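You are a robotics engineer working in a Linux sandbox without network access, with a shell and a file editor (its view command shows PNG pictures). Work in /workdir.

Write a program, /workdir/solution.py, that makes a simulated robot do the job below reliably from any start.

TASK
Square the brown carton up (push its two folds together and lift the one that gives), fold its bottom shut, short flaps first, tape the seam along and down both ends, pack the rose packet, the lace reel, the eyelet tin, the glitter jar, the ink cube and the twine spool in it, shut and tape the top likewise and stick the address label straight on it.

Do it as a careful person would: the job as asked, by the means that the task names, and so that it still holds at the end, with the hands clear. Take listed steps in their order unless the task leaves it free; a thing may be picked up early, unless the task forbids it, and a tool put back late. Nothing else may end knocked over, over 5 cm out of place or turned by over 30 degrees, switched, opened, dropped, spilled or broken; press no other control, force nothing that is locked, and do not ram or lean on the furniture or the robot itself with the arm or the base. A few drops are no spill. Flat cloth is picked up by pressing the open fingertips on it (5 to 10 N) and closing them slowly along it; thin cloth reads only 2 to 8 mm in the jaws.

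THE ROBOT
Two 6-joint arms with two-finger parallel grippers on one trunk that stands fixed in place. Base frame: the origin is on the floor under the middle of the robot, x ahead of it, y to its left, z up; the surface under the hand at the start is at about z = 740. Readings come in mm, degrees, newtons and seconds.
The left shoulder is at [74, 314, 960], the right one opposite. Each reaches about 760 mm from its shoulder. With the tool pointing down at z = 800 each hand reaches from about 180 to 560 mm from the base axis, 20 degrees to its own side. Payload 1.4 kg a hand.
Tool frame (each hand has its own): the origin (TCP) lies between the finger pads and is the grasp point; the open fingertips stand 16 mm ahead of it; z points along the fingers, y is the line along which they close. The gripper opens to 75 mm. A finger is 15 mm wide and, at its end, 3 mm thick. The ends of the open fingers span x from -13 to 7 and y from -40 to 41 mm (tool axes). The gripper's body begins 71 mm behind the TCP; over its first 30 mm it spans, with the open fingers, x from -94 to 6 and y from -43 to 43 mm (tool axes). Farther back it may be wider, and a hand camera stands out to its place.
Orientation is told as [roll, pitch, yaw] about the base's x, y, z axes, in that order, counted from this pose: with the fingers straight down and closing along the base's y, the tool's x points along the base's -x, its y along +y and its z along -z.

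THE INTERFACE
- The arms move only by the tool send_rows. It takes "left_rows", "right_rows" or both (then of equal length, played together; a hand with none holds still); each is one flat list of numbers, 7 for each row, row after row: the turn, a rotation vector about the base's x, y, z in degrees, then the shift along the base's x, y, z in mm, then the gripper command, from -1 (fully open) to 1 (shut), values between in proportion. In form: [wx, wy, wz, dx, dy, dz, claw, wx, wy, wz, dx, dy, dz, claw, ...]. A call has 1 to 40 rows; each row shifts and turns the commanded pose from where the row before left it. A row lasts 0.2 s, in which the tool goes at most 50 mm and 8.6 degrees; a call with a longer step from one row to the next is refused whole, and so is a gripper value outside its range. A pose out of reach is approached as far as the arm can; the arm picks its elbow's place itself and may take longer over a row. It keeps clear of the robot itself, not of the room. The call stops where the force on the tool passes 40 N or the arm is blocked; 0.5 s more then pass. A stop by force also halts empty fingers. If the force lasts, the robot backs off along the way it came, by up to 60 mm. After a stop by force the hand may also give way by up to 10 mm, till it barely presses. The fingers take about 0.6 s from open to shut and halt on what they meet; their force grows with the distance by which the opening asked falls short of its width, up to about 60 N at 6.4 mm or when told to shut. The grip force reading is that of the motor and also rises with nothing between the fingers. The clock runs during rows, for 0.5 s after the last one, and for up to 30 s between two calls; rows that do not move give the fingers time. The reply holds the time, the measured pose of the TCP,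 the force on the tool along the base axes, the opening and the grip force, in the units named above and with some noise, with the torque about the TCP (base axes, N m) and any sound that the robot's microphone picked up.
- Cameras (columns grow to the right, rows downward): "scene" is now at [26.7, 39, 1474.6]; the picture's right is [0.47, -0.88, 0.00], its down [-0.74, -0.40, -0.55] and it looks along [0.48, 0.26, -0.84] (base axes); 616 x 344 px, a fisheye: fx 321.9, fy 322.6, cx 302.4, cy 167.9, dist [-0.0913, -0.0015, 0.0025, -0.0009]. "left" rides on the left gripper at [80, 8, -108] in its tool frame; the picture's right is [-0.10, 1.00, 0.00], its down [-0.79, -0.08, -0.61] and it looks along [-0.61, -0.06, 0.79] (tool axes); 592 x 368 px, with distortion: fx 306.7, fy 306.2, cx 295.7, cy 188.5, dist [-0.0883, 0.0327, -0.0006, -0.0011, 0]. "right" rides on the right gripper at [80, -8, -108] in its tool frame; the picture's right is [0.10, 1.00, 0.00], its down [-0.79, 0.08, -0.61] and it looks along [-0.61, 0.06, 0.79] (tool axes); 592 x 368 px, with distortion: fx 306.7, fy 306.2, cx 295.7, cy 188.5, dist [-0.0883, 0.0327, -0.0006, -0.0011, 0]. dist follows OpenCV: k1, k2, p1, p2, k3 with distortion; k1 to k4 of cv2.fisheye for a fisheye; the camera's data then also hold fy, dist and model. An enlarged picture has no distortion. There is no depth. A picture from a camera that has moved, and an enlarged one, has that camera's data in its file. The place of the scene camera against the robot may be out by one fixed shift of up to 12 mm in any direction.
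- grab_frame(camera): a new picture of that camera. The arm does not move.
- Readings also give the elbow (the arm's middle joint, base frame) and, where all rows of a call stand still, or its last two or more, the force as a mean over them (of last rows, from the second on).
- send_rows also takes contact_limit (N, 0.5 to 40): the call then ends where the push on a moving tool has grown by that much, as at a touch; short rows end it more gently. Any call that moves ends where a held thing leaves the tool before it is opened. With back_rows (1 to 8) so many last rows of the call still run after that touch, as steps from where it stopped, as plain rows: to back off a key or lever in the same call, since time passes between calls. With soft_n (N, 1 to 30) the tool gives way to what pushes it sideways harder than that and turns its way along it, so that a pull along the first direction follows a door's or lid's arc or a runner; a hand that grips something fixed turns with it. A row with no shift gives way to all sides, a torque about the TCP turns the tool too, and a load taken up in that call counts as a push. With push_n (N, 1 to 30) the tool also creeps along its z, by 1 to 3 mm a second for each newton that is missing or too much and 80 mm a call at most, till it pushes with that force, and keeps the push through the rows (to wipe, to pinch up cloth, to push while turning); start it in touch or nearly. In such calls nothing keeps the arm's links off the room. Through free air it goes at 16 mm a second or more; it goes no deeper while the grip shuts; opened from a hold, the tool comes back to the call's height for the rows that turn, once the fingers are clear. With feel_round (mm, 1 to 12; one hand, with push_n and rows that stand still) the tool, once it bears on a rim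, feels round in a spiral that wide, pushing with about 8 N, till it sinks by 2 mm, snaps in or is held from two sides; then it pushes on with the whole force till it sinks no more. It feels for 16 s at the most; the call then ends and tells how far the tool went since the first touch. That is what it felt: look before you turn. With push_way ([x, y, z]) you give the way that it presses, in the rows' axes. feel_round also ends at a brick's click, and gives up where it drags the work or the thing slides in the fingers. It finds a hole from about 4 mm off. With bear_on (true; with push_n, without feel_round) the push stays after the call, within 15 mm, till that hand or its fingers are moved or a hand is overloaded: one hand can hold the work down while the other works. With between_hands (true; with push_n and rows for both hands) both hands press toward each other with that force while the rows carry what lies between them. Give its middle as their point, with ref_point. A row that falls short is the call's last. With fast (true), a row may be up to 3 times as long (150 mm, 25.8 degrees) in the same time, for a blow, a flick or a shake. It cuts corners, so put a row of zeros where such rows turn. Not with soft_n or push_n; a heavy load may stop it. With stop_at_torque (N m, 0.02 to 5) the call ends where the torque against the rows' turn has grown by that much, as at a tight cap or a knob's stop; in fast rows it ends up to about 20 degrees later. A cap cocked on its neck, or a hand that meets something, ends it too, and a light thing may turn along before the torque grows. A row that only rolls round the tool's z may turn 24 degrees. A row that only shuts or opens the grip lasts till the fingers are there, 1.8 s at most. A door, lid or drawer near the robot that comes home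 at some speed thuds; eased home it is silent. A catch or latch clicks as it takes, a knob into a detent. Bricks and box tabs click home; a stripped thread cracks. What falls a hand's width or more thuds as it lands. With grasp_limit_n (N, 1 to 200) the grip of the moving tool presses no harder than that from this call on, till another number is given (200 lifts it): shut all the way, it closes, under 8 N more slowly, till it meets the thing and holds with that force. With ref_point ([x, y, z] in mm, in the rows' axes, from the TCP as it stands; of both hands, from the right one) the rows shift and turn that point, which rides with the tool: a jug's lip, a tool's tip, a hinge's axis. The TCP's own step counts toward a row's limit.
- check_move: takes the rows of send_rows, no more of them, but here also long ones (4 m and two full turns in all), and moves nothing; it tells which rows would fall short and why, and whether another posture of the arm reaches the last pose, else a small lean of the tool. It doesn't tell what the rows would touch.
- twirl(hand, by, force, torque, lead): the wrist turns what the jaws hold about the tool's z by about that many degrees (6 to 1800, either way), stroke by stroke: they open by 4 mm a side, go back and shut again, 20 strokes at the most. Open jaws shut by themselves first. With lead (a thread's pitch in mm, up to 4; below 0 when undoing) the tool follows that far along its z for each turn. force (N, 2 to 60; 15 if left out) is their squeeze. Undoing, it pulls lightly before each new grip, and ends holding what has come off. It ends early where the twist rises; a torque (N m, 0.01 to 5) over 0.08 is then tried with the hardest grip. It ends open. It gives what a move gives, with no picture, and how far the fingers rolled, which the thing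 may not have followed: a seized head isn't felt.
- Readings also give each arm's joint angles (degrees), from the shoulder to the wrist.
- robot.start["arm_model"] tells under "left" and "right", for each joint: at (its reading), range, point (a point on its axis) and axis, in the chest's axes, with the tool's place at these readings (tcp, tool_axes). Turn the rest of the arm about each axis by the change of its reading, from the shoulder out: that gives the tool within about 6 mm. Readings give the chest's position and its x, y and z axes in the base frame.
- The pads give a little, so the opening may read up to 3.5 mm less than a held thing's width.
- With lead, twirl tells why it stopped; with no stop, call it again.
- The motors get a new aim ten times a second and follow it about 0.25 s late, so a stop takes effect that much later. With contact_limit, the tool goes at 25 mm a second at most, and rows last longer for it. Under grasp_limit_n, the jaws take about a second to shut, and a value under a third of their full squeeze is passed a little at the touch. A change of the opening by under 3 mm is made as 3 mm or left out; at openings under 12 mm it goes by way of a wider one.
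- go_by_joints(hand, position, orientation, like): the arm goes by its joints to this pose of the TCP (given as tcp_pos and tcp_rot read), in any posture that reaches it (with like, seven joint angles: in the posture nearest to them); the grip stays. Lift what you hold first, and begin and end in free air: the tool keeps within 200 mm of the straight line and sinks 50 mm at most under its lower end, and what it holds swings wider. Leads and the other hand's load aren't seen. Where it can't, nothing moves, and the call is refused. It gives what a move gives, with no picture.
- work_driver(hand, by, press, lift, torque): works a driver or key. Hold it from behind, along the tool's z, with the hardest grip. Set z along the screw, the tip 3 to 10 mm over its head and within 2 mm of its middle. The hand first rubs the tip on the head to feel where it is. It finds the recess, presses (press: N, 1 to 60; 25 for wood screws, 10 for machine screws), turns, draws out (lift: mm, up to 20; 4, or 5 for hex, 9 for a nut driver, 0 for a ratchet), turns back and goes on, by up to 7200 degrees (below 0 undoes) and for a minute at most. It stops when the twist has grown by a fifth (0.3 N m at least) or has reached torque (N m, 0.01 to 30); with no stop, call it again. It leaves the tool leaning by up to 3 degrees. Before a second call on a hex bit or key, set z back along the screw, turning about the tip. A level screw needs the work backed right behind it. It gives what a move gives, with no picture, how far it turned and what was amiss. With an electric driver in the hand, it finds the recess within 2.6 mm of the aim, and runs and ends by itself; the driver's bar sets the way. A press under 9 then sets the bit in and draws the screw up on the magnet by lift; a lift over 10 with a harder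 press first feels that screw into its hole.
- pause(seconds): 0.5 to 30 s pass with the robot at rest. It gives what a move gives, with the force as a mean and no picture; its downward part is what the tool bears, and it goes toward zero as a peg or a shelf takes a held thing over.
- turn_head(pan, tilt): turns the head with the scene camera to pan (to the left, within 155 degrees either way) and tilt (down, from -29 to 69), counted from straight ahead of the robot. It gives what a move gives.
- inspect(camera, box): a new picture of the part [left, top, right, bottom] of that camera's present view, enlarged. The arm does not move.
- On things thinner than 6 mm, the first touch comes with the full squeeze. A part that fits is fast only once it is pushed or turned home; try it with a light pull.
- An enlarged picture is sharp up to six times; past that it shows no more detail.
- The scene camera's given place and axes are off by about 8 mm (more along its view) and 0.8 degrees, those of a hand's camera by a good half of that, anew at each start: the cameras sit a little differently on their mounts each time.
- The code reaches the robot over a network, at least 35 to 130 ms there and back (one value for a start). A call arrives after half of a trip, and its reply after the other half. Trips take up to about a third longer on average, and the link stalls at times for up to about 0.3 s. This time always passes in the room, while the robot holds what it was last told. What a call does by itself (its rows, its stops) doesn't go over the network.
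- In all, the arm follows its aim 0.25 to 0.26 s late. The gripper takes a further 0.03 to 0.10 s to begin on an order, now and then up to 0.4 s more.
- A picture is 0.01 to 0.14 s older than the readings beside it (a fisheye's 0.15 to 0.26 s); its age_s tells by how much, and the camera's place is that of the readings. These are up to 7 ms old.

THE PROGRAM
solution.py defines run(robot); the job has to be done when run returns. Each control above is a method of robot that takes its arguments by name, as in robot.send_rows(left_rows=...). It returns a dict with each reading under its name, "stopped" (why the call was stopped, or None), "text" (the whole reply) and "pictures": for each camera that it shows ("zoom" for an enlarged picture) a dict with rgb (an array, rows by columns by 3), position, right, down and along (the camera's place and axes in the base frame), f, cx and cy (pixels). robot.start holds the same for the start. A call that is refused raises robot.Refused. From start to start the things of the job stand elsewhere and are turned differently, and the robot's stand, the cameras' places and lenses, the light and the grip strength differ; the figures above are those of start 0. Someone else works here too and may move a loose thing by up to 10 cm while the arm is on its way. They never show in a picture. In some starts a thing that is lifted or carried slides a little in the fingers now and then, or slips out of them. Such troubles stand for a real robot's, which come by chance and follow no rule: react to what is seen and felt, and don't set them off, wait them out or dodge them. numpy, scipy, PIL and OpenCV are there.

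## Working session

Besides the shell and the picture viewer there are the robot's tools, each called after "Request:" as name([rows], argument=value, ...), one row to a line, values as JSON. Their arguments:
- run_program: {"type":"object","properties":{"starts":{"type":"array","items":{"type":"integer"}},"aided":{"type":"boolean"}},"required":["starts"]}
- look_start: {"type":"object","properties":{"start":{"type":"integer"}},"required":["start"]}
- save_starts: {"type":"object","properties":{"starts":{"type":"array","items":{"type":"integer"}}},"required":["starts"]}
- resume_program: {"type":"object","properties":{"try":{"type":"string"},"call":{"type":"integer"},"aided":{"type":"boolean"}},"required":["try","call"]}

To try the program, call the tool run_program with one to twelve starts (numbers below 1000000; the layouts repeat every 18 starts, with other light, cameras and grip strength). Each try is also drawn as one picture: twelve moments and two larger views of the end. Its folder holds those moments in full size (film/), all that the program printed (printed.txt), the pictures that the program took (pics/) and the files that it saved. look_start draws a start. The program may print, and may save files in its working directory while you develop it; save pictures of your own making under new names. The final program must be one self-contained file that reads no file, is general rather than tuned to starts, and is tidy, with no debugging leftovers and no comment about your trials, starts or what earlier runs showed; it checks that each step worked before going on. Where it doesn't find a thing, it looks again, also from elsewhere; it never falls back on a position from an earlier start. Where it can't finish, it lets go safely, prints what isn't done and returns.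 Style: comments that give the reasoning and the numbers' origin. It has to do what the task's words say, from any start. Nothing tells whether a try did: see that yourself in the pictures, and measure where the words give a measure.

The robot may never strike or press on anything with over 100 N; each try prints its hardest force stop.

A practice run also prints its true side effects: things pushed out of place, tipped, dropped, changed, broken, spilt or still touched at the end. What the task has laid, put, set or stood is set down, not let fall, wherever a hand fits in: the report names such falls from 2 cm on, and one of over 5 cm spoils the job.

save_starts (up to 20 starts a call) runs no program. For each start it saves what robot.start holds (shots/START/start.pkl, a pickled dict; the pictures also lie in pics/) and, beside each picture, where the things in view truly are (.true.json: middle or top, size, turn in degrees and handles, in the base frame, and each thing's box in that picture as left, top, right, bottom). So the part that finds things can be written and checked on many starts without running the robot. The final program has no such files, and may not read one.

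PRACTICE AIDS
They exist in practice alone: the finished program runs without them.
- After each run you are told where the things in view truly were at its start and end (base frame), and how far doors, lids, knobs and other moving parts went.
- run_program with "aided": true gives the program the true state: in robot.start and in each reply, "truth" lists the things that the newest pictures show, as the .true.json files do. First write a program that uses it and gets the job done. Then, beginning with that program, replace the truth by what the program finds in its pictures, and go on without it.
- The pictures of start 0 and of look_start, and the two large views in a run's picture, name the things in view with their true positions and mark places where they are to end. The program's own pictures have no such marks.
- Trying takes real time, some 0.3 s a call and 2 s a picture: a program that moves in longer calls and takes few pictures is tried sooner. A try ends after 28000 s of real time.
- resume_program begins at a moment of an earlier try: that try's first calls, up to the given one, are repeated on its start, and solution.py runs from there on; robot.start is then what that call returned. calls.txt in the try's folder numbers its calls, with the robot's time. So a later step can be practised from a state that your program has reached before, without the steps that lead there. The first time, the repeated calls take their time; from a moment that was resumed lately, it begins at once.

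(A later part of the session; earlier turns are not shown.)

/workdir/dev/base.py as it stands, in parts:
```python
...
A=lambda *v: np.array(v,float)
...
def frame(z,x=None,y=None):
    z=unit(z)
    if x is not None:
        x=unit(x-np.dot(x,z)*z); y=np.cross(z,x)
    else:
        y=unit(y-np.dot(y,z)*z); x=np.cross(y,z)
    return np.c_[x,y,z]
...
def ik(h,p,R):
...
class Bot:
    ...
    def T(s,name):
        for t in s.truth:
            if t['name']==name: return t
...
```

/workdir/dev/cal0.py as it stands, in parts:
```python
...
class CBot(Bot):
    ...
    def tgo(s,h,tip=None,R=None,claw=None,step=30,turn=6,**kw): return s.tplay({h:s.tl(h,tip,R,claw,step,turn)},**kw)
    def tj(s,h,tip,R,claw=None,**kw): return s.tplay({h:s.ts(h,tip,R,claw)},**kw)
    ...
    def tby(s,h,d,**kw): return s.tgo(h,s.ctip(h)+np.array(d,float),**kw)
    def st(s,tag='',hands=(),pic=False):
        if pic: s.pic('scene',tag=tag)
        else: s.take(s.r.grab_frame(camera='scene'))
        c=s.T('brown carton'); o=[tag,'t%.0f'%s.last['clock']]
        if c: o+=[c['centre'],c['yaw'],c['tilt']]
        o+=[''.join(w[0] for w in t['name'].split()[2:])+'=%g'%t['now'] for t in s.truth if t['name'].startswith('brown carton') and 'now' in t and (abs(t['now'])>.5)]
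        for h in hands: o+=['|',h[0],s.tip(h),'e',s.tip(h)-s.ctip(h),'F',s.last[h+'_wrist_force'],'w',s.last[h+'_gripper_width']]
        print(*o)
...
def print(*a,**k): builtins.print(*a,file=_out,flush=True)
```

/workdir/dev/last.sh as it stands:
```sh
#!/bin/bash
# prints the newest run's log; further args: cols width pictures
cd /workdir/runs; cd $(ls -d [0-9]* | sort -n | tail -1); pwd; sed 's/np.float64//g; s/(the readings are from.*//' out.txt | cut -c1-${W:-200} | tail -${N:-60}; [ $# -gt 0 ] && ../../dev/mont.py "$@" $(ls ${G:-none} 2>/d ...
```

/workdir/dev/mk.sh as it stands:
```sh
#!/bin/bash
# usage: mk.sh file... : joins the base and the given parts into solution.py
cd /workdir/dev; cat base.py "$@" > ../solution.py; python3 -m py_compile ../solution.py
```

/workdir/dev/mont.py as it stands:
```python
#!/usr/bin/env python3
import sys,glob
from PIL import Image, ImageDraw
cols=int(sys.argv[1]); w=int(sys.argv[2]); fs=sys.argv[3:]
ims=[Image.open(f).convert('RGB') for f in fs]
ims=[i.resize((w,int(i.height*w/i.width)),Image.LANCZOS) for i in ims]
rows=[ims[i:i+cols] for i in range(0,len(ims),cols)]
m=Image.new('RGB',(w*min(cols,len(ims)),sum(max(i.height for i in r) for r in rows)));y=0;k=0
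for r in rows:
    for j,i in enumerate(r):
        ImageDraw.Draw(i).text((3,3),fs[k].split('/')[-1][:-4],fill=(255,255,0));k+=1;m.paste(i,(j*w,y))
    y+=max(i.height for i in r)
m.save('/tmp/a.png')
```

```bash
G='fleft.png fright.png d[03].png' /workdir/dev/last.sh 2 600
```

```text
/workdir/runs/009_start0
[ 332.3 -247.   764.3] (array([ 12.2,  14.5, 147.2,  -5.4,  95. ,  11.2]), (27.812028165441518))
[332.3 142.  774.3] (array([ 32.9,  19.1, 135.8,   4.5, 102.9,  30.5]), (39.21612674267482))
a0 t27 [404.0, 19.0, 742.0] -89.0 0 lw=2 bw=178 | l [405.4 133.5 746.3] e [0.4 3.5 2.3] F [0.2, 2.0, 4.3] w 0.0 | r [ 405.6 -274.9  742.2] e [ 0.6  0.1 -2.8] F [-3.8, -0.5, -0.6] w 0.0
a t28 [404.0, 16.0, 742.0] -89.0 0 lw=2.1 bw=178 | l [404.1 130.1 743.7] e [-0.9  0.1 13.7] F [-1.5, 12.7, 24.0] w 0.0 | r [ 406.3 -277.4  741.8] e [ 1.3 -2.4 -3.2] F [1.3, -2.1, 1.3] w 0.0
b t29 [404.0, 16.0, 742.0] -89.0 0 lw=2.1 bw=178 | l [404.  129.8 743.9] e [-1.  -0.2 13.9] F [-0.5, 11.6, 20.6] w 0.0 | r [ 406.2 -276.6  742.1] e [  1.2 -10.6  -5.9] F [2.9, -5.0, 0.5] w 0.0
d0 t30 [404.0, 16.0, 743.0] -89.0 1 lw=2.1 bw=178 | l [404.  129.8 743.9] e [-1.  -0.2 13.9] F [-1.2, 12.0, 20.9] w 0.0 | r [ 406.2 -275.5  747.3] e [  2.7 -18.5  -7.7] F [3.1, -8.8, -1.5] w 0.0
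d1 t32 [404.0, 16.0, 745.0] -89.0 1 lw=2.1 bw=178 | l [404.  129.8 743.9] e [-1.  -0.2 13.9] F [-0.2, 12.0, 22.7] w 0.0 | r [ 405.7 -274.8  753.1] e [  3.7 -26.8  -8.9] F [4.3, -11.7, -3.0] w 0.0
d2 t33 [404.0, 16.0, 747.0] -89.0 3 lw=2.1 bw=178 | l [403.9 129.9 743.9] e [-1.1 -0.1 13.9] F [-0.7, 12.2, 22.8] w 0.0 | r [ 405.4 -273.8  760.5] e [  4.9 -34.8  -8.5] F [3.2, -14.1, -0.7] w 0.0
d3 t34 [404.0, 16.0, 749.0] -89.0 3 lw=2.1 bw=178 | l [403.9 130.1 744. ] e [-1.1  0.1 14. ] F [-0.5, 13.6, 22.3] w 0.0 | r [ 405.2 -272.6  765.8] e [  6.2 -42.6 -10.2] F [0.8, -17.0, 0.1] w 0.0
d4 t36 [404.0, 17.0, 751.0] -90.0 4 lw=2.1 bw=178 | l [403.8 130.3 744. ] e [-1.2  0.3 14. ] F [0.0, 12.8, 22.3] w 0.0 | r [ 404.6 -271.2  773.1] e [  7.1 -50.2  -9.9] F [1.1, -20.9, -1.0] w 0.0
d5 t37 [403.0, 17.0, 753.0] -90.0 5 lw=2.1 bw=178 | l [403.7 130.6 744. ] e [-1.3  0.6 14. ] F [0.2, 14.2, 23.6] w 0.0 | r [ 402.9 -269.5  780.2] e [  6.9 -57.5  -9.8] F [1.7, -22.0, 0.2] w 0.0
d6 t38 [403.0, 18.0, 754.0] -90.0 6 lw=2.1 bw=178 | l [403.8 130.8 744. ] e [-1.2  0.8 14. ] F [1.2, 14.7, 23.5] w 0.0 | r [ 401.5 -267.9  786.1] e [  7.  -64.9 -10.9] F [1.3, -24.8, 1.5] w 0.0
```

View /tmp/a.png

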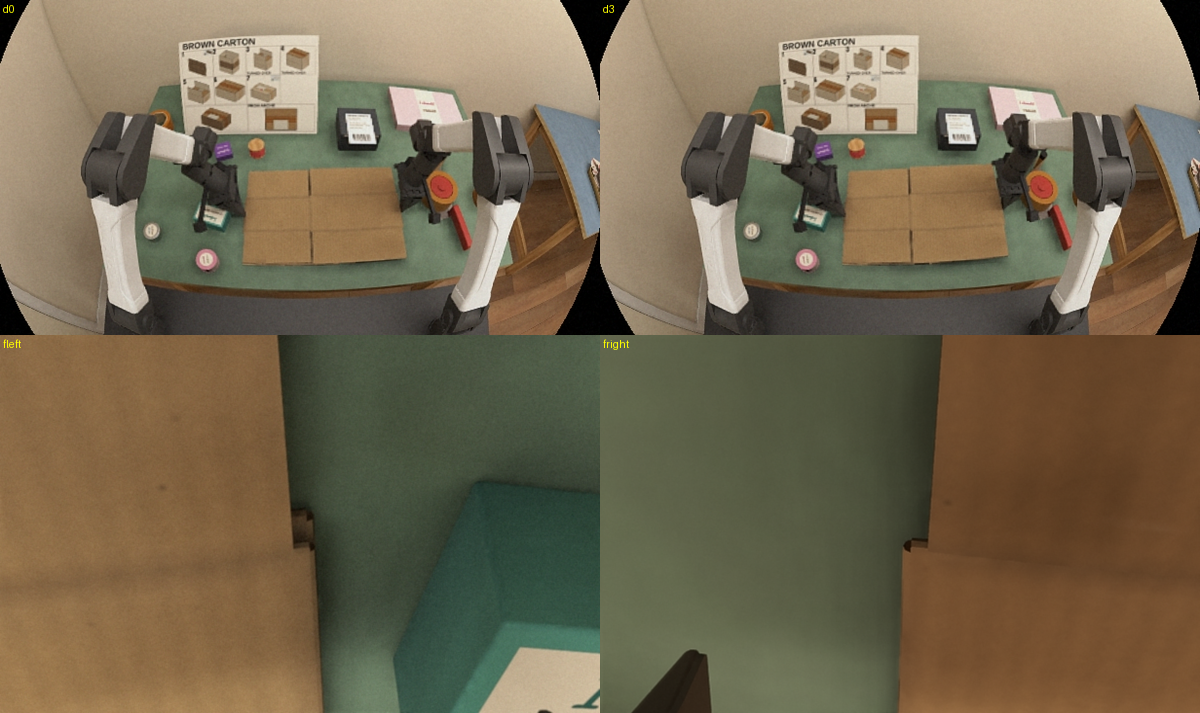

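```bash
cd /workdir/dev && cat > e6.py <<'EOF'
def run(robot):
    b=CBot(robot)
    R=frame(A(.64,0,-.77),x=A(0,-1,0)); y=-120
    print(ik('right',A(255,y,760),R))
    b.tj('right',A(255,y,850),R,1); b.tgo('right',A(255,y,745),step=15); b.st('a',['right'])
    b.tgo('right',A(277,y,745),step=5); b.st('b',['right'])
    x0=b.T('brown carton')['centre'][0]-51
    for th in (5,15,30,45):
        t=np.radians(th); b.tgo('right',A(x0-76*np.cos(t),y,746+76*np.sin(t)),step=5); b.st(f'c{th}',['right'],True)
    b.tby('right',[-40,0,0],step=10); b.st('d',['right'],True)
    robot.pause(seconds=5); b.st('d2')
EOF
./mk.sh cal0.py e6.py
```

```text
(no output)
```

Request:
resume_program(try="005_start0", call=2, aided=true)

```text
start 0: the program ran to its end; ended at 27 s after 17 calls; force stops 0; side effects: none; picture: runs/010_start0/film.png
truly, at the start (base frame, mm): brown carton middle [405.0, 35.0, 742.0], turned -90.0 degrees; rose packet middle [387.0, 220.0, 757.0], turned 75.0 degrees; brown carton inside top [360.0, 35.0, 828.0], turned -90.0 degrees; lace reel middle [267.0, 219.0, 753.0], turned 16.0 degrees; eyelet tin middle [332.0, 386.0, 753.0], turned 11.0 degrees; glitter jar middle [620.0, 325.0, 759.0], turned 45.0 degrees; ink cube middle [603.0, 218.0, 752.0], turned 109.0 degrees; twine spool middle [607.0, 117.0, 759.0], turned -140.0 degrees; address label middle [640.0, -180.0, 815.0], turned -90.0 degrees; brown carton back bottom flap middle [311.0, -135.0, 752.0], turned to 0.0 degrees (shut 90.0, open 0.0); brown carton front bottom flap middle [311.0, 35.0, 742.0], turned to 0.0 degrees (shut 90.0, open 0.0); brown carton left bottom flap middle [315.0, 70.0, 749.0], turned to 0.0 degrees (shut 90.0, open 0.0); brown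 carton back wall middle [405.0, -135.0, 752.0], turned to 178.0 degrees (shut 90.0, open 0.0); brown carton left wall middle [405.0, 70.0, 749.0], turned to 2.0 degrees (shut 90.0, open 0.0); brown carton back top flap middle [499.0, -135.0, 752.0], turned to 0.0 degrees (shut 90.0, open 0.0); second stapler arm middle [417.0, 485.0, 781.0], turned to -0.0 degrees (shut 0.0, open 9.0)
truly, at the end (base frame, mm): brown carton middle [405.0, 35.0, 742.0], turned -90.0 degrees; rose packet middle [387.0, 220.0, 757.0], turned 75.0 degrees; brown carton inside top [360.0, 35.0, 828.0], turned -90.0 degrees; lace reel middle [267.0, 219.0, 753.0], turned 16.0 degrees; eyelet tin middle [332.0, 386.0, 753.0], turned 11.0 degrees; glitter jar middle [620.0, 325.0, 759.0], turned 45.0 degrees; ink cube middle [603.0, 218.0, 752.0], turned 109.0 degrees; twine spool middle [607.0, 117.0, 759.0], turned -140.0 degrees; address label middle [640.0, -180.0, 815.0], turned -90.0 degrees; brown carton back bottom flap middle [311.0, -135.0, 752.0], turned to 0.0 degrees (shut 90.0, open 0.0); brown carton back wall middle [405.0, -135.0, 752.0], turned to 178.0 degrees (shut 90.0, open 0.0); brown carton front bottom flap middle [311.0, 35.0, 742.0], turned to 0.0 degrees (shut 90.0, open 0.0); brown carton left bottom flap middle [315.0, 70.0, 749.0], turned to 0.0 degrees (shut 90.0, open 0.0); brown carton back top flap middle [499.0, -135.0, 752.0], turned to 0.0 degrees (shut 90.0, open 0.0); brown carton left wall middle [405.0, 70.0, 749.0], turned to 2.0 degrees (shut 90.0, open 0.0); brown carton front top flap middle [499.0, 35.0, 742.0], turned to 0.0 degrees (shut 90.0, open 0.0)
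truly, parts that move: brown carton back bottom flap turns from 90 (shut) to 0 (open) degrees: 0 at the start, 0 to 0 on the way, 0 at the end; brown carton front bottom flap turns from 90 (shut) to 0 (open) degrees: 0 at the start, 0 to 0 on the way, 0 at the end; brown carton left bottom flap turns from 90 (shut) to 0 (open) degrees: 0 at the start, 0 to 0 on the way, 0 at the end; brown carton back wall turns from 90 (shut) to 0 (open) degrees: 178 at the start, 178 to 178 on the way, 178 at the end; brown carton left wall turns from 90 (shut) to 0 (open) degrees: 2 at the start, 2 to 2 on the way, 2 at the end; brown carton back top flap turns from 90 (shut) to 0 (open) degrees: 0 at the start, 0 to 0 on the way, 0 at the end; second stapler arm turns from 0 (shut) to 9 (open) degrees: -0 at the start, -0 to -0 on the way, -0 at the end; brown carton front top flap turns from 90 (shut) to 0 (open) degrees: 0 at the start, 0 to 0 on the way, 0 at the end
```

```bash
G='c45.png d.png' /workdir/dev/last.sh 2 600
```

```text
/workdir/runs/010_start0
(array([ 68.4,  26.2, 148.4, -11.6, 126.5, -27.2]), (26.580972083723793))
  ! right hand out of reach, approached as far as the arm can: row 3 (row 3: the arm would meet the robot's body; short by 11.0 mm and 0.0 degrees)
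a t12 [405.0, 35.0, 742.0] -90.0 0 bw=178 lw=2 | r [ 258.1 -119.1  815.1] e [ 3.1  0.9 70.1] F [-0.1, -0.4, 2.7] w 0.0
b t14 [405.0, 35.0, 742.0] -90.0 0 bw=178 lw=2 | r [ 279.9 -119.3  813.9] e [ 2.9  0.7 68.9] F [-0.3, -1.4, 0.5] w 0.0
c5 t15 [405.0, 35.0, 742.0] -90.0 0 bw=178 lw=2 | r [ 281.4 -118.1  820.7] e [ 3.1  1.9 68. ] F [0.0, 0.8, -2.3] w 0.0
c15 t17 [405.0, 35.0, 742.0] -90.0 0 bw=178 lw=2 | r [ 284.6 -117.8  833.7] e [ 4.   2.2 68. ] F [-1.2, 0.8, -1.3] w 0.0
c30 t18 [405.0, 35.0, 742.0] -90.0 0 bw=178 lw=2 | r [ 291.2 -116.9  851.7] e [ 3.   3.1 67.7] F [-0.6, 0.5, -1.6] w 0.0
c45 t20 [405.0, 35.0, 742.0] -90.0 0 bw=178 lw=2 | r [ 302.3 -117.8  866.4] e [ 2.1  2.2 66.7] F [0.1, -0.1, -1.8] w 0.0
d t21 [405.0, 35.0, 742.0] -90.0 0 bw=178 lw=2 | r [ 264.5 -117.2  868.3] e [ 4.3  2.8 68.5] F [0.7, 0.6, -0.5] w 0.0
d2 t21 [405.0, 35.0, 742.0] -90.0 0 bw=178 lw=2
```

```bash
cd /workdir; ls dev runs; cat dev/base.py
```

```text
dev:
ba0.py
ba1.py
ba2.py
ba3.py
base.py
cal0.py
cal1.py
cal2.py
e1.py
e2.py
e3.py
e4.py
e5.py
e6.py
last.sh
mk.sh
mont.py

runs:
002_start0
003_start0
004_start0
005_start0
006_start0
007_start0
008_start0
009_start0
010_start0
import numpy as np, json, pickle, cv2, time
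from scipy.spatial.transform import Rotation as Rot
np.set_printoptions(precision=1,suppress=True,linewidth=170)
A=lambda *v: np.array(v,float)
EX,EY,EZ=np.eye(3)
DOWN=np.diag([-1.,1,-1])
def rot(axis,deg):
    axis=np.asarray(axis,float); return Rot.from_rotvec(axis/np.linalg.norm(axis)*np.radians(deg)).as_matrix()
def rvec(R): return np.degrees(Rot.from_matrix(R).as_rotvec())
def from_rvec(v): return Rot.from_rotvec(np.radians(v)).as_matrix()
def rpy(r,p,y): return Rot.from_euler('xyz',[r,p,y],degrees=True).as_matrix()@DOWN
def to_rpy(R): return Rot.from_matrix(R@DOWN).as_euler('xyz',degrees=True)
def unit(v): v=np.asarray(v,float); return v/np.linalg.norm(v)
def frame(z,x=None,y=None):
    z=unit(z)
    if x is not None:
        x=unit(x-np.dot(x,z)*z); y=np.cross(z,x)
    else:
        y=unit(y-np.dot(y,z)*z); x=np.cross(y,z)
    return np.c_[x,y,z]
SIDE={'left':1,'right':-1}
LO=A(-148,-88,2,-88,2,-118); HI=A(173,118,175,88,178,118)
Q0=A(0,0,90,0,90,0)
TOOL0=np.array([[0,0,1.],[0,1,0],[-1,0,0]])
def chain(h,q):
    s=SIDE[h]
    P=np.array([[60,300*s,919],[80,300*s,960],[80,300*s,1224],[325,300*s,1284],[399,300*s,1284],[434,300*s,1284],[565.3,300*s,1240]],float)
    X=np.array([[0,0,-s],[0,1,0],[0,1,0],[0,1,0],[0,0,s],[-s,0,0]],float)
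    R=np.eye(3); p=P[0]; pts=[];axes=[];Rs=[]
    for i in range(6):
        pts.append(p); axes.append(R@X[i])
        R=R@rot(X[i],q[i]-Q0[i]); Rs.append(R); p=p+R@(P[i+1]-P[i])
    return p,R@TOOL0,np.array(pts),np.array(axes),Rs
def fk(h,q): return chain(h,q)[:2]
def ik(h,p,R):
    s=SIDE[h]
    W=p-166.3*R[:,2]-44*R[:,0]-A(60,300*s,960)
    a=np.arctan2(W[1],W[0]); Rz=rot(EZ,np.degrees(a)); z=Rz.T@R[:,2]
    psi=np.arcsin(np.clip(z[1],-1,1)); phi=np.arctan2(-z[2],z[0])
    if phi<-np.pi/2: phi+=2*np.pi
    u=np.hypot(W[0],W[1])-20-74*np.cos(phi); v=W[2]+74*np.sin(phi)
    l1,l2=264.,np.hypot(245,60); b=np.arctan2(60,245)
    c=(u*u+v*v-l1*l1-l2*l2)/(2*l1*l2)
    e=np.arccos(np.clip(c,-1,1))
    q2=np.arctan2(u,v)-np.arctan2(l2*np.sin(e),l1+l2*np.cos(e)); q3=e+b
    q4=phi-q2-(q3-np.pi/2)
    M=(Rz@rot(EY,np.degrees(phi))@rot(EZ,np.degrees(psi))).T@R@TOOL0.T
    q6=np.arctan2(M[2,1],M[1,1])
    q=np.degrees(A(-s*a,q2,q3,q4,np.pi/2+s*psi,-s*q6))
    margin=min((q-LO).min(),(HI-q).min(),(l1+l2-np.hypot(u,v))*0.5)
    return q,margin
def six(j): j=np.array(j,float); return np.delete(j,2)

class Bot:
    def __init__(s,robot):
        s.r=robot; s.last=robot.start; s.truth=robot.start.get('truth')
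        s.cmd={h:s.pose(h) for h in SIDE}
        s.claw={h:(1-2*s.last[h+'_gripper_width']/75) for h in SIDE}
        for h in SIDE:
            if s.last[h+'_grasp_force']>3: s.claw[h]=1.
            s.claw[h]=float(np.clip(s.claw[h],-1,1))
        s.log=[]
    def pose(s,h): return np.array(s.last[h+'_tcp_pos']),rpy(*s.last[h+'_tcp_rot'])
    def q(s,h): return six(s.last[h+'_joint angles'])
    def take(s,r):
        if 'clock' in r: s.last=r
        if r.get('truth'): s.truth=r['truth']
        return r
    def T(s,name):
        for t in s.truth:
            if t['name']==name: return t
    def show(s,tag='',hands=SIDE):
        for h in hands:
            p,R=s.pose(h)
            print(tag,'t%.0f'%s.last['clock'],h[0],p,to_rpy(R),'err',p-s.cmd[h][0],rvec(R@s.cmd[h][1].T),'F',s.last[h+'_wrist_force'],'w',s.last[h+'_gripper_width'],s.last[h+'_grasp_force'],s.last['stopped'] or '')
    def play(s,paths,**kw):
        "paths: hand -> list of (p,R,claw)"
        n=max(len(v) for v in paths.values())
        for i0 in range(0,n,40):
            args={}
            for h,v in paths.items():
                v=v+[v[-1]]*(n-len(v)); rows=[]; p0,R0=s.cmd[h]
                for p,R,c in v[i0:i0+40]:
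                    rows+=[*rvec(R@R0.T),*(p-p0),c]; p0,R0=p,R
                args[h+'_rows']=[round(float(x),3) for x in rows]; s.cmd[h]=(p0,R0); s.claw[h]=c
            r=s.take(s.r.send_rows(**args,**kw))
            for l in r['text'].split('\n'):
                if 'out of reach' in l or 'sound' in l or 'heard' in l: print('  !',l[:200])
            if r['stopped']:
                print('  stopped:',r['stopped'])
                for h in paths: s.cmd[h]=s.pose(h)
                return False
        return True
    def line(s,h,p=None,R=None,claw=None,step=30,turn=6,start=None,n=None):
        p0,R0=start or s.cmd[h]
        p=p0 if p is None else np.array(p,float); R=R0 if R is None else R
        claw=s.claw[h] if claw is None else claw
        v=rvec(R@R0.T); n=n or int(max(1,np.ceil(np.linalg.norm(p-p0)/step),np.ceil(np.linalg.norm(v)/turn)))
        return [(p0+(p-p0)*t,from_rvec(v*t)@R0,claw) for t in np.arange(1,n+1)/n]
    def swing(s,h,p,R,claw=None,step=35,turn=7):
        q0,_=ik(h,*s.cmd[h]); q1,m=ik(h,np.array(p,float),R)
        if m<0: print('  unreachable',h,p,q1,m)
        claw=s.claw[h] if claw is None else claw
        P=[fk(h,q0+(q1-q0)*t) for t in np.linspace(0,1,11)]
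        n=int(max(1,np.ceil(10*max(max(np.linalg.norm(a[0]-b[0])/step,np.linalg.norm(rvec(a[1]@b[1].T))/turn) for a,b in zip(P,P[1:])))))
        return [(*fk(h,q0+(q1-q0)*t),claw) for t in np.arange(1,n+1)/n]
    def go(s,h,p=None,R=None,claw=None,step=30,turn=6,**kw): return s.play({h:s.line(h,p,R,claw,step,turn)},**kw)
    def jgo(s,h,p,R,claw=None,**kw): return s.play({h:s.swing(h,p,R,claw)},**kw)
    def by(s,h,d,**kw): return s.go(h,s.cmd[h][0]+np.array(d,float),**kw)
    def grip(s,h,c,n=4,**kw): return s.play({h:[(*s.cmd[h],c)]*n},**kw)
    def pic(s,cam,box=None,tag=None):
        r=s.take(s.r.inspect(camera=cam,box=[int(b) for b in box]) if box is not None else s.r.grab_frame(camera=cam))
        p=r['pictures']['zoom' if box is not None else cam]
        s.log.append(dict(cam=cam,tag=tag,pic=p,q={h:s.q(h) for h in SIDE},truth=r.get('truth'),last={k:v for k,v in s.last.items() if k not in('pictures','truth','text')}))
        if tag: cv2.imwrite(tag+'.png',p['rgb'][...,::-1])
        return p
    def save(s,name='log.pkl'): pickle.dump(s.log,open(name,'wb'))
    def head(s,pan,tilt): s.take(s.r.turn_head(pan=pan,tilt=tilt))
    def zoom(s,P,size,cam='scene',tag=None,ref=None):
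        c=ref or s.pic(cam); P=np.array(P,float); u=project(c,P[None])[0]; w=size/2*c['f']/np.linalg.norm(P-c['position'])
        H,W=c['rgb'].shape[:2]
        return s.pic(cam,[max(0,u[0]-w),max(0,u[1]-w),min(W,u[0]+w),min(H,u[1]+w)],tag)
def project(c,P):
    X=(np.asarray(P,float)-c['position'])@np.c_[c['right'],c['down'],c['along']]
    x=X[...,0]/X[...,2];y=X[...,1]/X[...,2]; r2=x*x+y*y
    if c.get('model')=='fisheye':
        k=c['dist'];r=np.sqrt(r2)+1e-12;t=np.arctan(r);g=t*(1+k[0]*t**2+k[1]*t**4+k[2]*t**6+k[3]*t**8)/r;x,y=x*g,y*g
    elif 'dist' in c:
        k=c['dist'];g=1+k[0]*r2+k[1]*r2**2+k[4]*r2**3
        x,y=x*g+2*k[2]*x*y+k[3]*(r2+2*x*x),y*g+k[2]*(r2+2*y*y)+2*k[3]*x*y
    return np.stack([c['cx']+c['f']*x,c['cy']+c.get('fy',c['f'])*y],-1)
def normed(c,uv):
    uv=np.asarray(uv,float).reshape(-1,1,2)
    K=np.array([[c['f'],0,c['cx']],[0,c.get('fy',c['f']),c['cy']],[0,0,1]])
    if c.get('model')=='fisheye': n=cv2.fisheye.undistortPoints(uv,K,np.array(c['dist'],float))
    else: n=cv2.undistortPointsIter(uv,K,np.array(c.get('dist',[0]*5),float),None,None,(3,30,1e-9))
    return n.reshape(-1,2)
def rays(c,uv):
    n=normed(c,uv); return np.c_[n,np.ones(len(n))]@np.array([c['right'],c['down'],c['along']])
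def on_plane(c,uv,z):
    d=rays(c,uv); return c['position']+d*((z-c['position'][2])/d[:,2])[:,None]
def look_pose(h,cam_pos,target,up=EZ,roll=0):
    s=SIDE[h]
    C=np.array([[-.1*s,1,0],[-.79,-.08*s,-.61],[-.61,-.06*s,.79]]).T
    U,_,V=np.linalg.svd(C);C=U@V
    al=unit(np.array(target,float)-cam_pos)
    out=unit(A(cam_pos[0]-60,cam_pos[1]-300*s,0))
    dn=unit(out+EZ*1.0-np.dot(out+EZ*1.0,al)*al); dn=rot(al,roll)@dn
    R=np.c_[np.cross(dn,al),dn,al]@C.T
    return np.array(cam_pos,float)-R@A(80,8*s,-108),R
```

```bash
cd /workdir; cat dev/cal0.py; cat dev/e6.py; cat dev/mk.sh dev/last.sh
```

```text
def tau(h,q,load=0,at=None):
    p,Rt,P,Ax,Rs=chain(h,q)
    ms=[(1,1.47,(P[1]+P[2])/2),(2,.98,(P[2]+P[3])/2),(3,.47,(P[3]+P[4])/2),(4,.4,P[4]*.3+P[5]*.7),(5,.8,p-100*Rt[:,2]-35*Rt[:,0])]
    return np.array([sum(np.dot(Ax[i],np.cross(c-P[i],-9.81*m*EZ))/1000 for k,m,c in ms if k>=i) for i in range(6)])
OFF={'left':A(-0.07,0.07,-1.38,-0.33,-0.4,-0.88),'right':A(-0.26,0.83,-1.81,1.46,0.74,-0.28)}
SAG={'left':A(0,.04,.13,.45,.48,0),'right':A(0,0,.13,.58,.16,0)}
def to_true(h,p,R):
    q,_=ik(h,p,R); return fk(h,q+OFF[h]+SAG[h]*tau(h,q))
def to_read(h,p,R):
    q,m=ik(h,p,R); 
    if m<-1: print('  unreachable',h,p,q,m)
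    return fk(h,q-OFF[h]-SAG[h]*tau(h,q))
class CBot(Bot):
    def __init__(s,robot):
        Bot.__init__(s,robot); s.tc={h:to_true(h,*s.cmd[h]) for h in SIDE}
    def tplay(s,paths,**kw):
        ok=s.play({h:[(*to_read(h,p,R),c) for p,R,c in v] for h,v in paths.items()},**kw)
        for h,v in paths.items(): s.tc[h]=v[-1][:2] if ok else s.tp(h)
        return ok
    def tp(s,h): return to_true(h,*s.pose(h))
    def tl(s,h,tip=None,R=None,claw=None,step=30,turn=6,start=None,n=None):
        p0,R0=start or s.tc[h]; R=R0 if R is None else R
        tip=p0+16*R0[:,2] if tip is None else np.array(tip,float)
        return [(p-16*r[:,2],r,c) for p,r,c in s.line(h,tip,R,claw,step,turn,(p0+16*R0[:,2],R0),n)]
    def ts(s,h,tip,R,claw=None):
        return [(*to_true(h,p,r),c) for p,r,c in s.swing(h,*to_read(h,np.array(tip,float)-16*R[:,2],R),claw)]
    def tgo(s,h,tip=None,R=None,claw=None,step=30,turn=6,**kw): return s.tplay({h:s.tl(h,tip,R,claw,step,turn)},**kw)
    def tj(s,h,tip,R,claw=None,**kw): return s.tplay({h:s.ts(h,tip,R,claw)},**kw)
    def tip(s,h): p,R=s.tp(h); return p+16*R[:,2]
    def ctip(s,h): p,R=s.tc[h]; return p+16*R[:,2]
    def tby(s,h,d,**kw): return s.tgo(h,s.ctip(h)+np.array(d,float),**kw)
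    def st(s,tag='',hands=(),pic=False):
        if pic: s.pic('scene',tag=tag)
        else: s.take(s.r.grab_frame(camera='scene'))
        c=s.T('brown carton'); o=[tag,'t%.0f'%s.last['clock']]
        if c: o+=[c['centre'],c['yaw'],c['tilt']]
        o+=[''.join(w[0] for w in t['name'].split()[2:])+'=%g'%t['now'] for t in s.truth if t['name'].startswith('brown carton') and 'now' in t and (abs(t['now'])>.5)]
        for h in hands: o+=['|',h[0],s.tip(h),'e',s.tip(h)-s.ctip(h),'F',s.last[h+'_wrist_force'],'w',s.last[h+'_gripper_width']]
        print(*o)
PARK={h:fk(h,A(-65,0,85,80,90,0)) for h in SIDE}
def park(b,hands=SIDE):
    b.play({h:b.swing(h,*PARK[h]) for h in hands})
    for h in hands: b.tc[h]=to_true(h,*b.cmd[h])

import builtins
_out=open('out.txt','w')
def print(*a,**k): builtins.print(*a,file=_out,flush=True)
def run(robot):
    b=CBot(robot)
    R=frame(A(.64,0,-.77),x=A(0,-1,0)); y=-120
    print(ik('right',A(255,y,760),R))
    b.tj('right',A(255,y,850),R,1); b.tgo('right',A(255,y,745),step=15); b.st('a',['right'])
    b.tgo('right',A(277,y,745),step=5); b.st('b',['right'])
    x0=b.T('brown carton')['centre'][0]-51
    for th in (5,15,30,45):
        t=np.radians(th); b.tgo('right',A(x0-76*np.cos(t),y,746+76*np.sin(t)),step=5); b.st(f'c{th}',['right'],True)
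    b.tby('right',[-40,0,0],step=10); b.st('d',['right'],True)
    robot.pause(seconds=5); b.st('d2')
#!/bin/bash
# usage: mk.sh file... : joins the base and the given parts into solution.py
cd /workdir/dev; cat base.py "$@" > ../solution.py; python3 -m py_compile ../solution.py
#!/bin/bash
# prints the newest run's log; further args: cols width pictures
cd /workdir/runs; cd $(ls -d [0-9]* | sort -n | tail -1); pwd; sed 's/np.float64//g; s/(the readings are from.*//' out.txt | cut -c1-${W:-200} | tail -${N:-60}; [ $# -gt 0 ] && ../../dev/mont.py "$@" $(ls ${G:-none} 2>/dev/null)
```

View /workdir/start0/pics/000_scene.png

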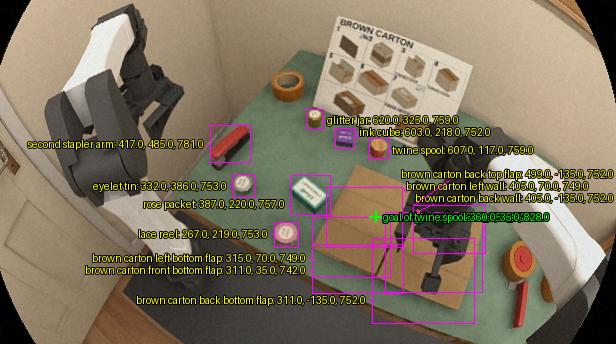

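```bash
cd /workdir; ls shots/0 shots/0/pics; python3 -c "
import json
t=json.load(open('shots/0/pics/000_scene.true.json'))
t=t if isinstance(t,list) else t
print(json.dumps(t)[:7000])"; ls runs/010_start0 runs/009_start0; cat runs/009_start0/out.txt | cut -c1-220; cat dev/e5.py
```

```text
shots/0:
pics
start.pkl

shots/0/pics:
000_left.json
000_left.png
000_left.true.json
000_right.json
000_right.png
000_right.true.json
000_scene.json
000_scene.png
000_scene.true.json
{"time_s": 0.0, "things": [{"name": "brown carton", "centre": [405.0, 35.0, 742.0], "size": [240.0, 101.0, 4.0], "yaw": -90.0, "tilt": 0, "foot_top_z": [740.0, 743.0]}, {"name": "rose packet", "centre": [387.0, 220.0, 757.0], "size": [85.0, 52.0, 34.0], "yaw": 75.0, "tilt": 0, "foot_top_z": [740.0, 774.0], "box": [291, 175, 330, 215]}, {"name": "brown carton inside", "top": [360.0, 35.0, 828.0], "size": [228.0, 158.0], "yaw": -90.0}, {"name": "lace reel", "centre": [267.0, 219.0, 753.0], "size": [54.0, 54.0, 26.0], "yaw": 16.0, "tilt": 0, "foot_top_z": [740.0, 766.0], "box": [274, 222, 298, 247]}, {"name": "eyelet tin", "centre": [332.0, 386.0, 753.0], "size": [52.0, 52.0, 26.0], "yaw": 11.0, "tilt": 0, "foot_top_z": [740.0, 766.0], "box": [233, 174, 254, 197]}, {"name": "glitter jar", "centre": [620.0, 325.0, 759.0], "size": [45.0, 45.0, 39.0], "yaw": 45.0, "tilt": 0, "foot_top_z": [740.0, 779.0], "box": [307, 109, 323, 129]}, {"name": "ink cube", "centre": [603.0, 218.0, 752.0], "size": [50.0, 50.0, 24.0], "yaw": 109.0, "tilt": 0, "foot_top_z": [740.0, 764.0], "box": [335, 128, 355, 148]}, {"name": "twine spool", "centre": [607.0, 117.0, 759.0], "size": [46.0, 46.0, 38.0], "yaw": -140.0, "tilt": 0, "foot_top_z": [740.0, 778.0], "box": [369, 138, 388, 159]}, {"name": "address label", "centre": [640.0,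 -180.0, 815.0], "size": [76.0, 114.0, 0.0], "yaw": -90.0, "tilt": 0, "foot_top_z": [814.0, 816.0]}, {"name": "brown carton back bottom flap", "centre": [311.0, -135.0, 752.0], "handles": [[276.0, -174.0, 752.0]], "moves": "turns", "axis": [0.0, -1.0, 0.0], "pivot": [354.0, -135.0, 752.0], "now": 0.0, "shut_open": [90.0, 0.0], "box": [372, 238, 474, 323]}, {"name": "brown carton front bottom flap", "centre": [311.0, 35.0, 742.0], "handles": [[276.0, 74.0, 742.0]], "moves": "turns", "axis": [0.0, 1.0, 0.0], "pivot": [354.0, 35.0, 742.0], "now": 0.0, "shut_open": [90.0, 0.0], "box": [312, 244, 403, 293]}, {"name": "brown carton left bottom flap", "centre": [315.0, 70.0, 749.0], "handles": [[280.0, 43.0, 750.0]], "moves": "turns", "axis": [0.0, -1.0, 0.03], "pivot": [358.0, 70.0, 749.0], "now": 0.0, "shut_open": [90.0, 0.0], "box": [312, 217, 390, 277]}, {"name": "brown carton back wall", "centre": [405.0, -135.0, 752.0], "moves": "turns", "axis": [-1.0, 0.0, 0.0], "pivot": [405.0, -255.0, 750.0], "now": 178.0, "shut_open": [90.0, 0.0], "box": [385, 212, 482, 292]}, {"name": "brown carton left wall", "centre": [405.0, 70.0, 749.0], "moves": "turns", "axis": [-1.0, 0.0, 0.0], "pivot": [405.0, -15.0, 750.0], "now": 2.0, "shut_open": [90.0, 0.0], "box": [326, 187, 402, 247]}, {"name": "brown carton back top flap", "centre": [499.0, -135.0, 752.0], "handles": [[534.0, -135.0, 752.0]], "moves": "turns", "axis": [0.0, 1.0, 0.0], "pivot": [456.0, -135.0, 752.0], "now": 0.0, "shut_open": [90.0, 0.0], "box": [413, 205, 485, 253]}, {"name": "second stapler arm", "centre": [417.0, 485.0, 781.0], "handles": [[375.0, 488.0, 796.0]], "moves": "turns", "axis": [-0.09, -1.0, 0.0], "pivot": [474.0, 480.0, 764.0], "now": -0.0, "shut_open": [0.0, 9.0], "box": [210, 125, 250, 162]}]}
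runs/009_start0:
calls.txt
d0.png
d1.png
d2.png
d3.png
d4.png
d5.png
d6.png
film
film.png
fleft.png
fright.png
out.txt
pics
printed.txt
solution.py

runs/010_start0:
c15.png
c30.png
c45.png
c5.png
calls.txt
d.png
film
film.png
out.txt
pics
printed.txt
solution.py
[ 332.3 -247.   764.3] (array([ 12.2,  14.5, 147.2,  -5.4,  95. ,  11.2]), np.float64(27.812028165441518))
[332.3 142.  774.3] (array([ 32.9,  19.1, 135.8,   4.5, 102.9,  30.5]), np.float64(39.21612674267482))
a0 t27 [404.0, 19.0, 742.0] -89.0 0 lw=2 bw=178 | l [405.4 133.5 746.3] e [0.4 3.5 2.3] F [0.2, 2.0, 4.3] w 0.0 | r [ 405.6 -274.9  742.2] e [ 0.6  0.1 -2.8] F [-3.8, -0.5, -0.6] w 0.0
a t28 [404.0, 16.0, 742.0] -89.0 0 lw=2.1 bw=178 | l [404.1 130.1 743.7] e [-0.9  0.1 13.7] F [-1.5, 12.7, 24.0] w 0.0 | r [ 406.3 -277.4  741.8] e [ 1.3 -2.4 -3.2] F [1.3, -2.1, 1.3] w 0.0
b t29 [404.0, 16.0, 742.0] -89.0 0 lw=2.1 bw=178 | l [404.  129.8 743.9] e [-1.  -0.2 13.9] F [-0.5, 11.6, 20.6] w 0.0 | r [ 406.2 -276.6  742.1] e [  1.2 -10.6  -5.9] F [2.9, -5.0, 0.5] w 0.0
d0 t30 [404.0, 16.0, 743.0] -89.0 1 lw=2.1 bw=178 | l [404.  129.8 743.9] e [-1.  -0.2 13.9] F [-1.2, 12.0, 20.9] w 0.0 | r [ 406.2 -275.5  747.3] e [  2.7 -18.5  -7.7] F [3.1, -8.8, -1.5] w 0.0
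d1 t32 [404.0, 16.0, 745.0] -89.0 1 lw=2.1 bw=178 | l [404.  129.8 743.9] e [-1.  -0.2 13.9] F [-0.2, 12.0, 22.7] w 0.0 | r [ 405.7 -274.8  753.1] e [  3.7 -26.8  -8.9] F [4.3, -11.7, -3.0] w 0.0
d2 t33 [404.0, 16.0, 747.0] -89.0 3 lw=2.1 bw=178 | l [403.9 129.9 743.9] e [-1.1 -0.1 13.9] F [-0.7, 12.2, 22.8] w 0.0 | r [ 405.4 -273.8  760.5] e [  4.9 -34.8  -8.5] F [3.2, -14.1, -0.7] w 0.0
d3 t34 [404.0, 16.0, 749.0] -89.0 3 lw=2.1 bw=178 | l [403.9 130.1 744. ] e [-1.1  0.1 14. ] F [-0.5, 13.6, 22.3] w 0.0 | r [ 405.2 -272.6  765.8] e [  6.2 -42.6 -10.2] F [0.8, -17.0, 0.1] w 0.0
d4 t36 [404.0, 17.0, 751.0] -90.0 4 lw=2.1 bw=178 | l [403.8 130.3 744. ] e [-1.2  0.3 14. ] F [0.0, 12.8, 22.3] w 0.0 | r [ 404.6 -271.2  773.1] e [  7.1 -50.2  -9.9] F [1.1, -20.9, -1.0] w 0.0
d5 t37 [403.0, 17.0, 753.0] -90.0 5 lw=2.1 bw=178 | l [403.7 130.6 744. ] e [-1.3  0.6 14. ] F [0.2, 14.2, 23.6] w 0.0 | r [ 402.9 -269.5  780.2] e [  6.9 -57.5  -9.8] F [1.7, -22.0, 0.2] w 0.0
d6 t38 [403.0, 18.0, 754.0] -90.0 6 lw=2.1 bw=178 | l [403.8 130.8 744. ] e [-1.2  0.8 14. ] F [1.2, 14.7, 23.5] w 0.0 | r [ 401.5 -267.9  786.1] e [  7.  -64.9 -10.9] F [1.3, -24.8, 1.5] w 0.0
def run(robot):
    b=CBot(robot)
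    c=b.pic('scene')
    # side views of the folds
    for h,tgt,cam in (('right',A(352,-255,750),A(215,-255,830)),('left',A(352,155,745),A(215,150,840))):
        R=frame(A(.45,0,-1),x=A(-1,0,0)); p=cam-R@A(80,8*SIDE[h],-108); print(p,ik(h,p,R))
        b.tj(h,p+16*R[:,2]+A(0,0,120),R,-1); b.tgo(h,p+16*R[:,2]+A(0,0,45)); cc=b.pic(h); b.zoom(tgt,70,h,'f'+h,cc); b.tby(h,[0,0,100])
    RR=rpy(15,0,0);RL=rpy(5,0,0)
    b.tplay({'right':b.ts('right',A(405,-270,850),RR,1),'left':b.ts('left',A(405,164,850),RL,1)})
    b.tplay({'right':b.tl('right',A(405,-275,745),step=15),'left':b.tl('left',A(405,164,743),step=15)})
    b.tgo('left',A(405,150,744),rpy(-15,0,0),turn=3); b.tgo('left',A(405,130,744),rpy(-32,0,0),turn=3,step=5)
    b.st('a0',SIDE)
    b.tby('left',[0,0,-14]); b.st('a',SIDE)
    y=b.T('brown carton')['centre'][1]-290
    b.tgo('right',A(405,y+8,748),step=4); b.st('b',SIDE)
    for k in range(7):
        b.tby('right',[-1.5,9,7],step=5); b.st(f'd{k}',SIDE,True)
        if b.T('brown carton left wall') and b.T('brown carton left wall')['now']>10: break
```

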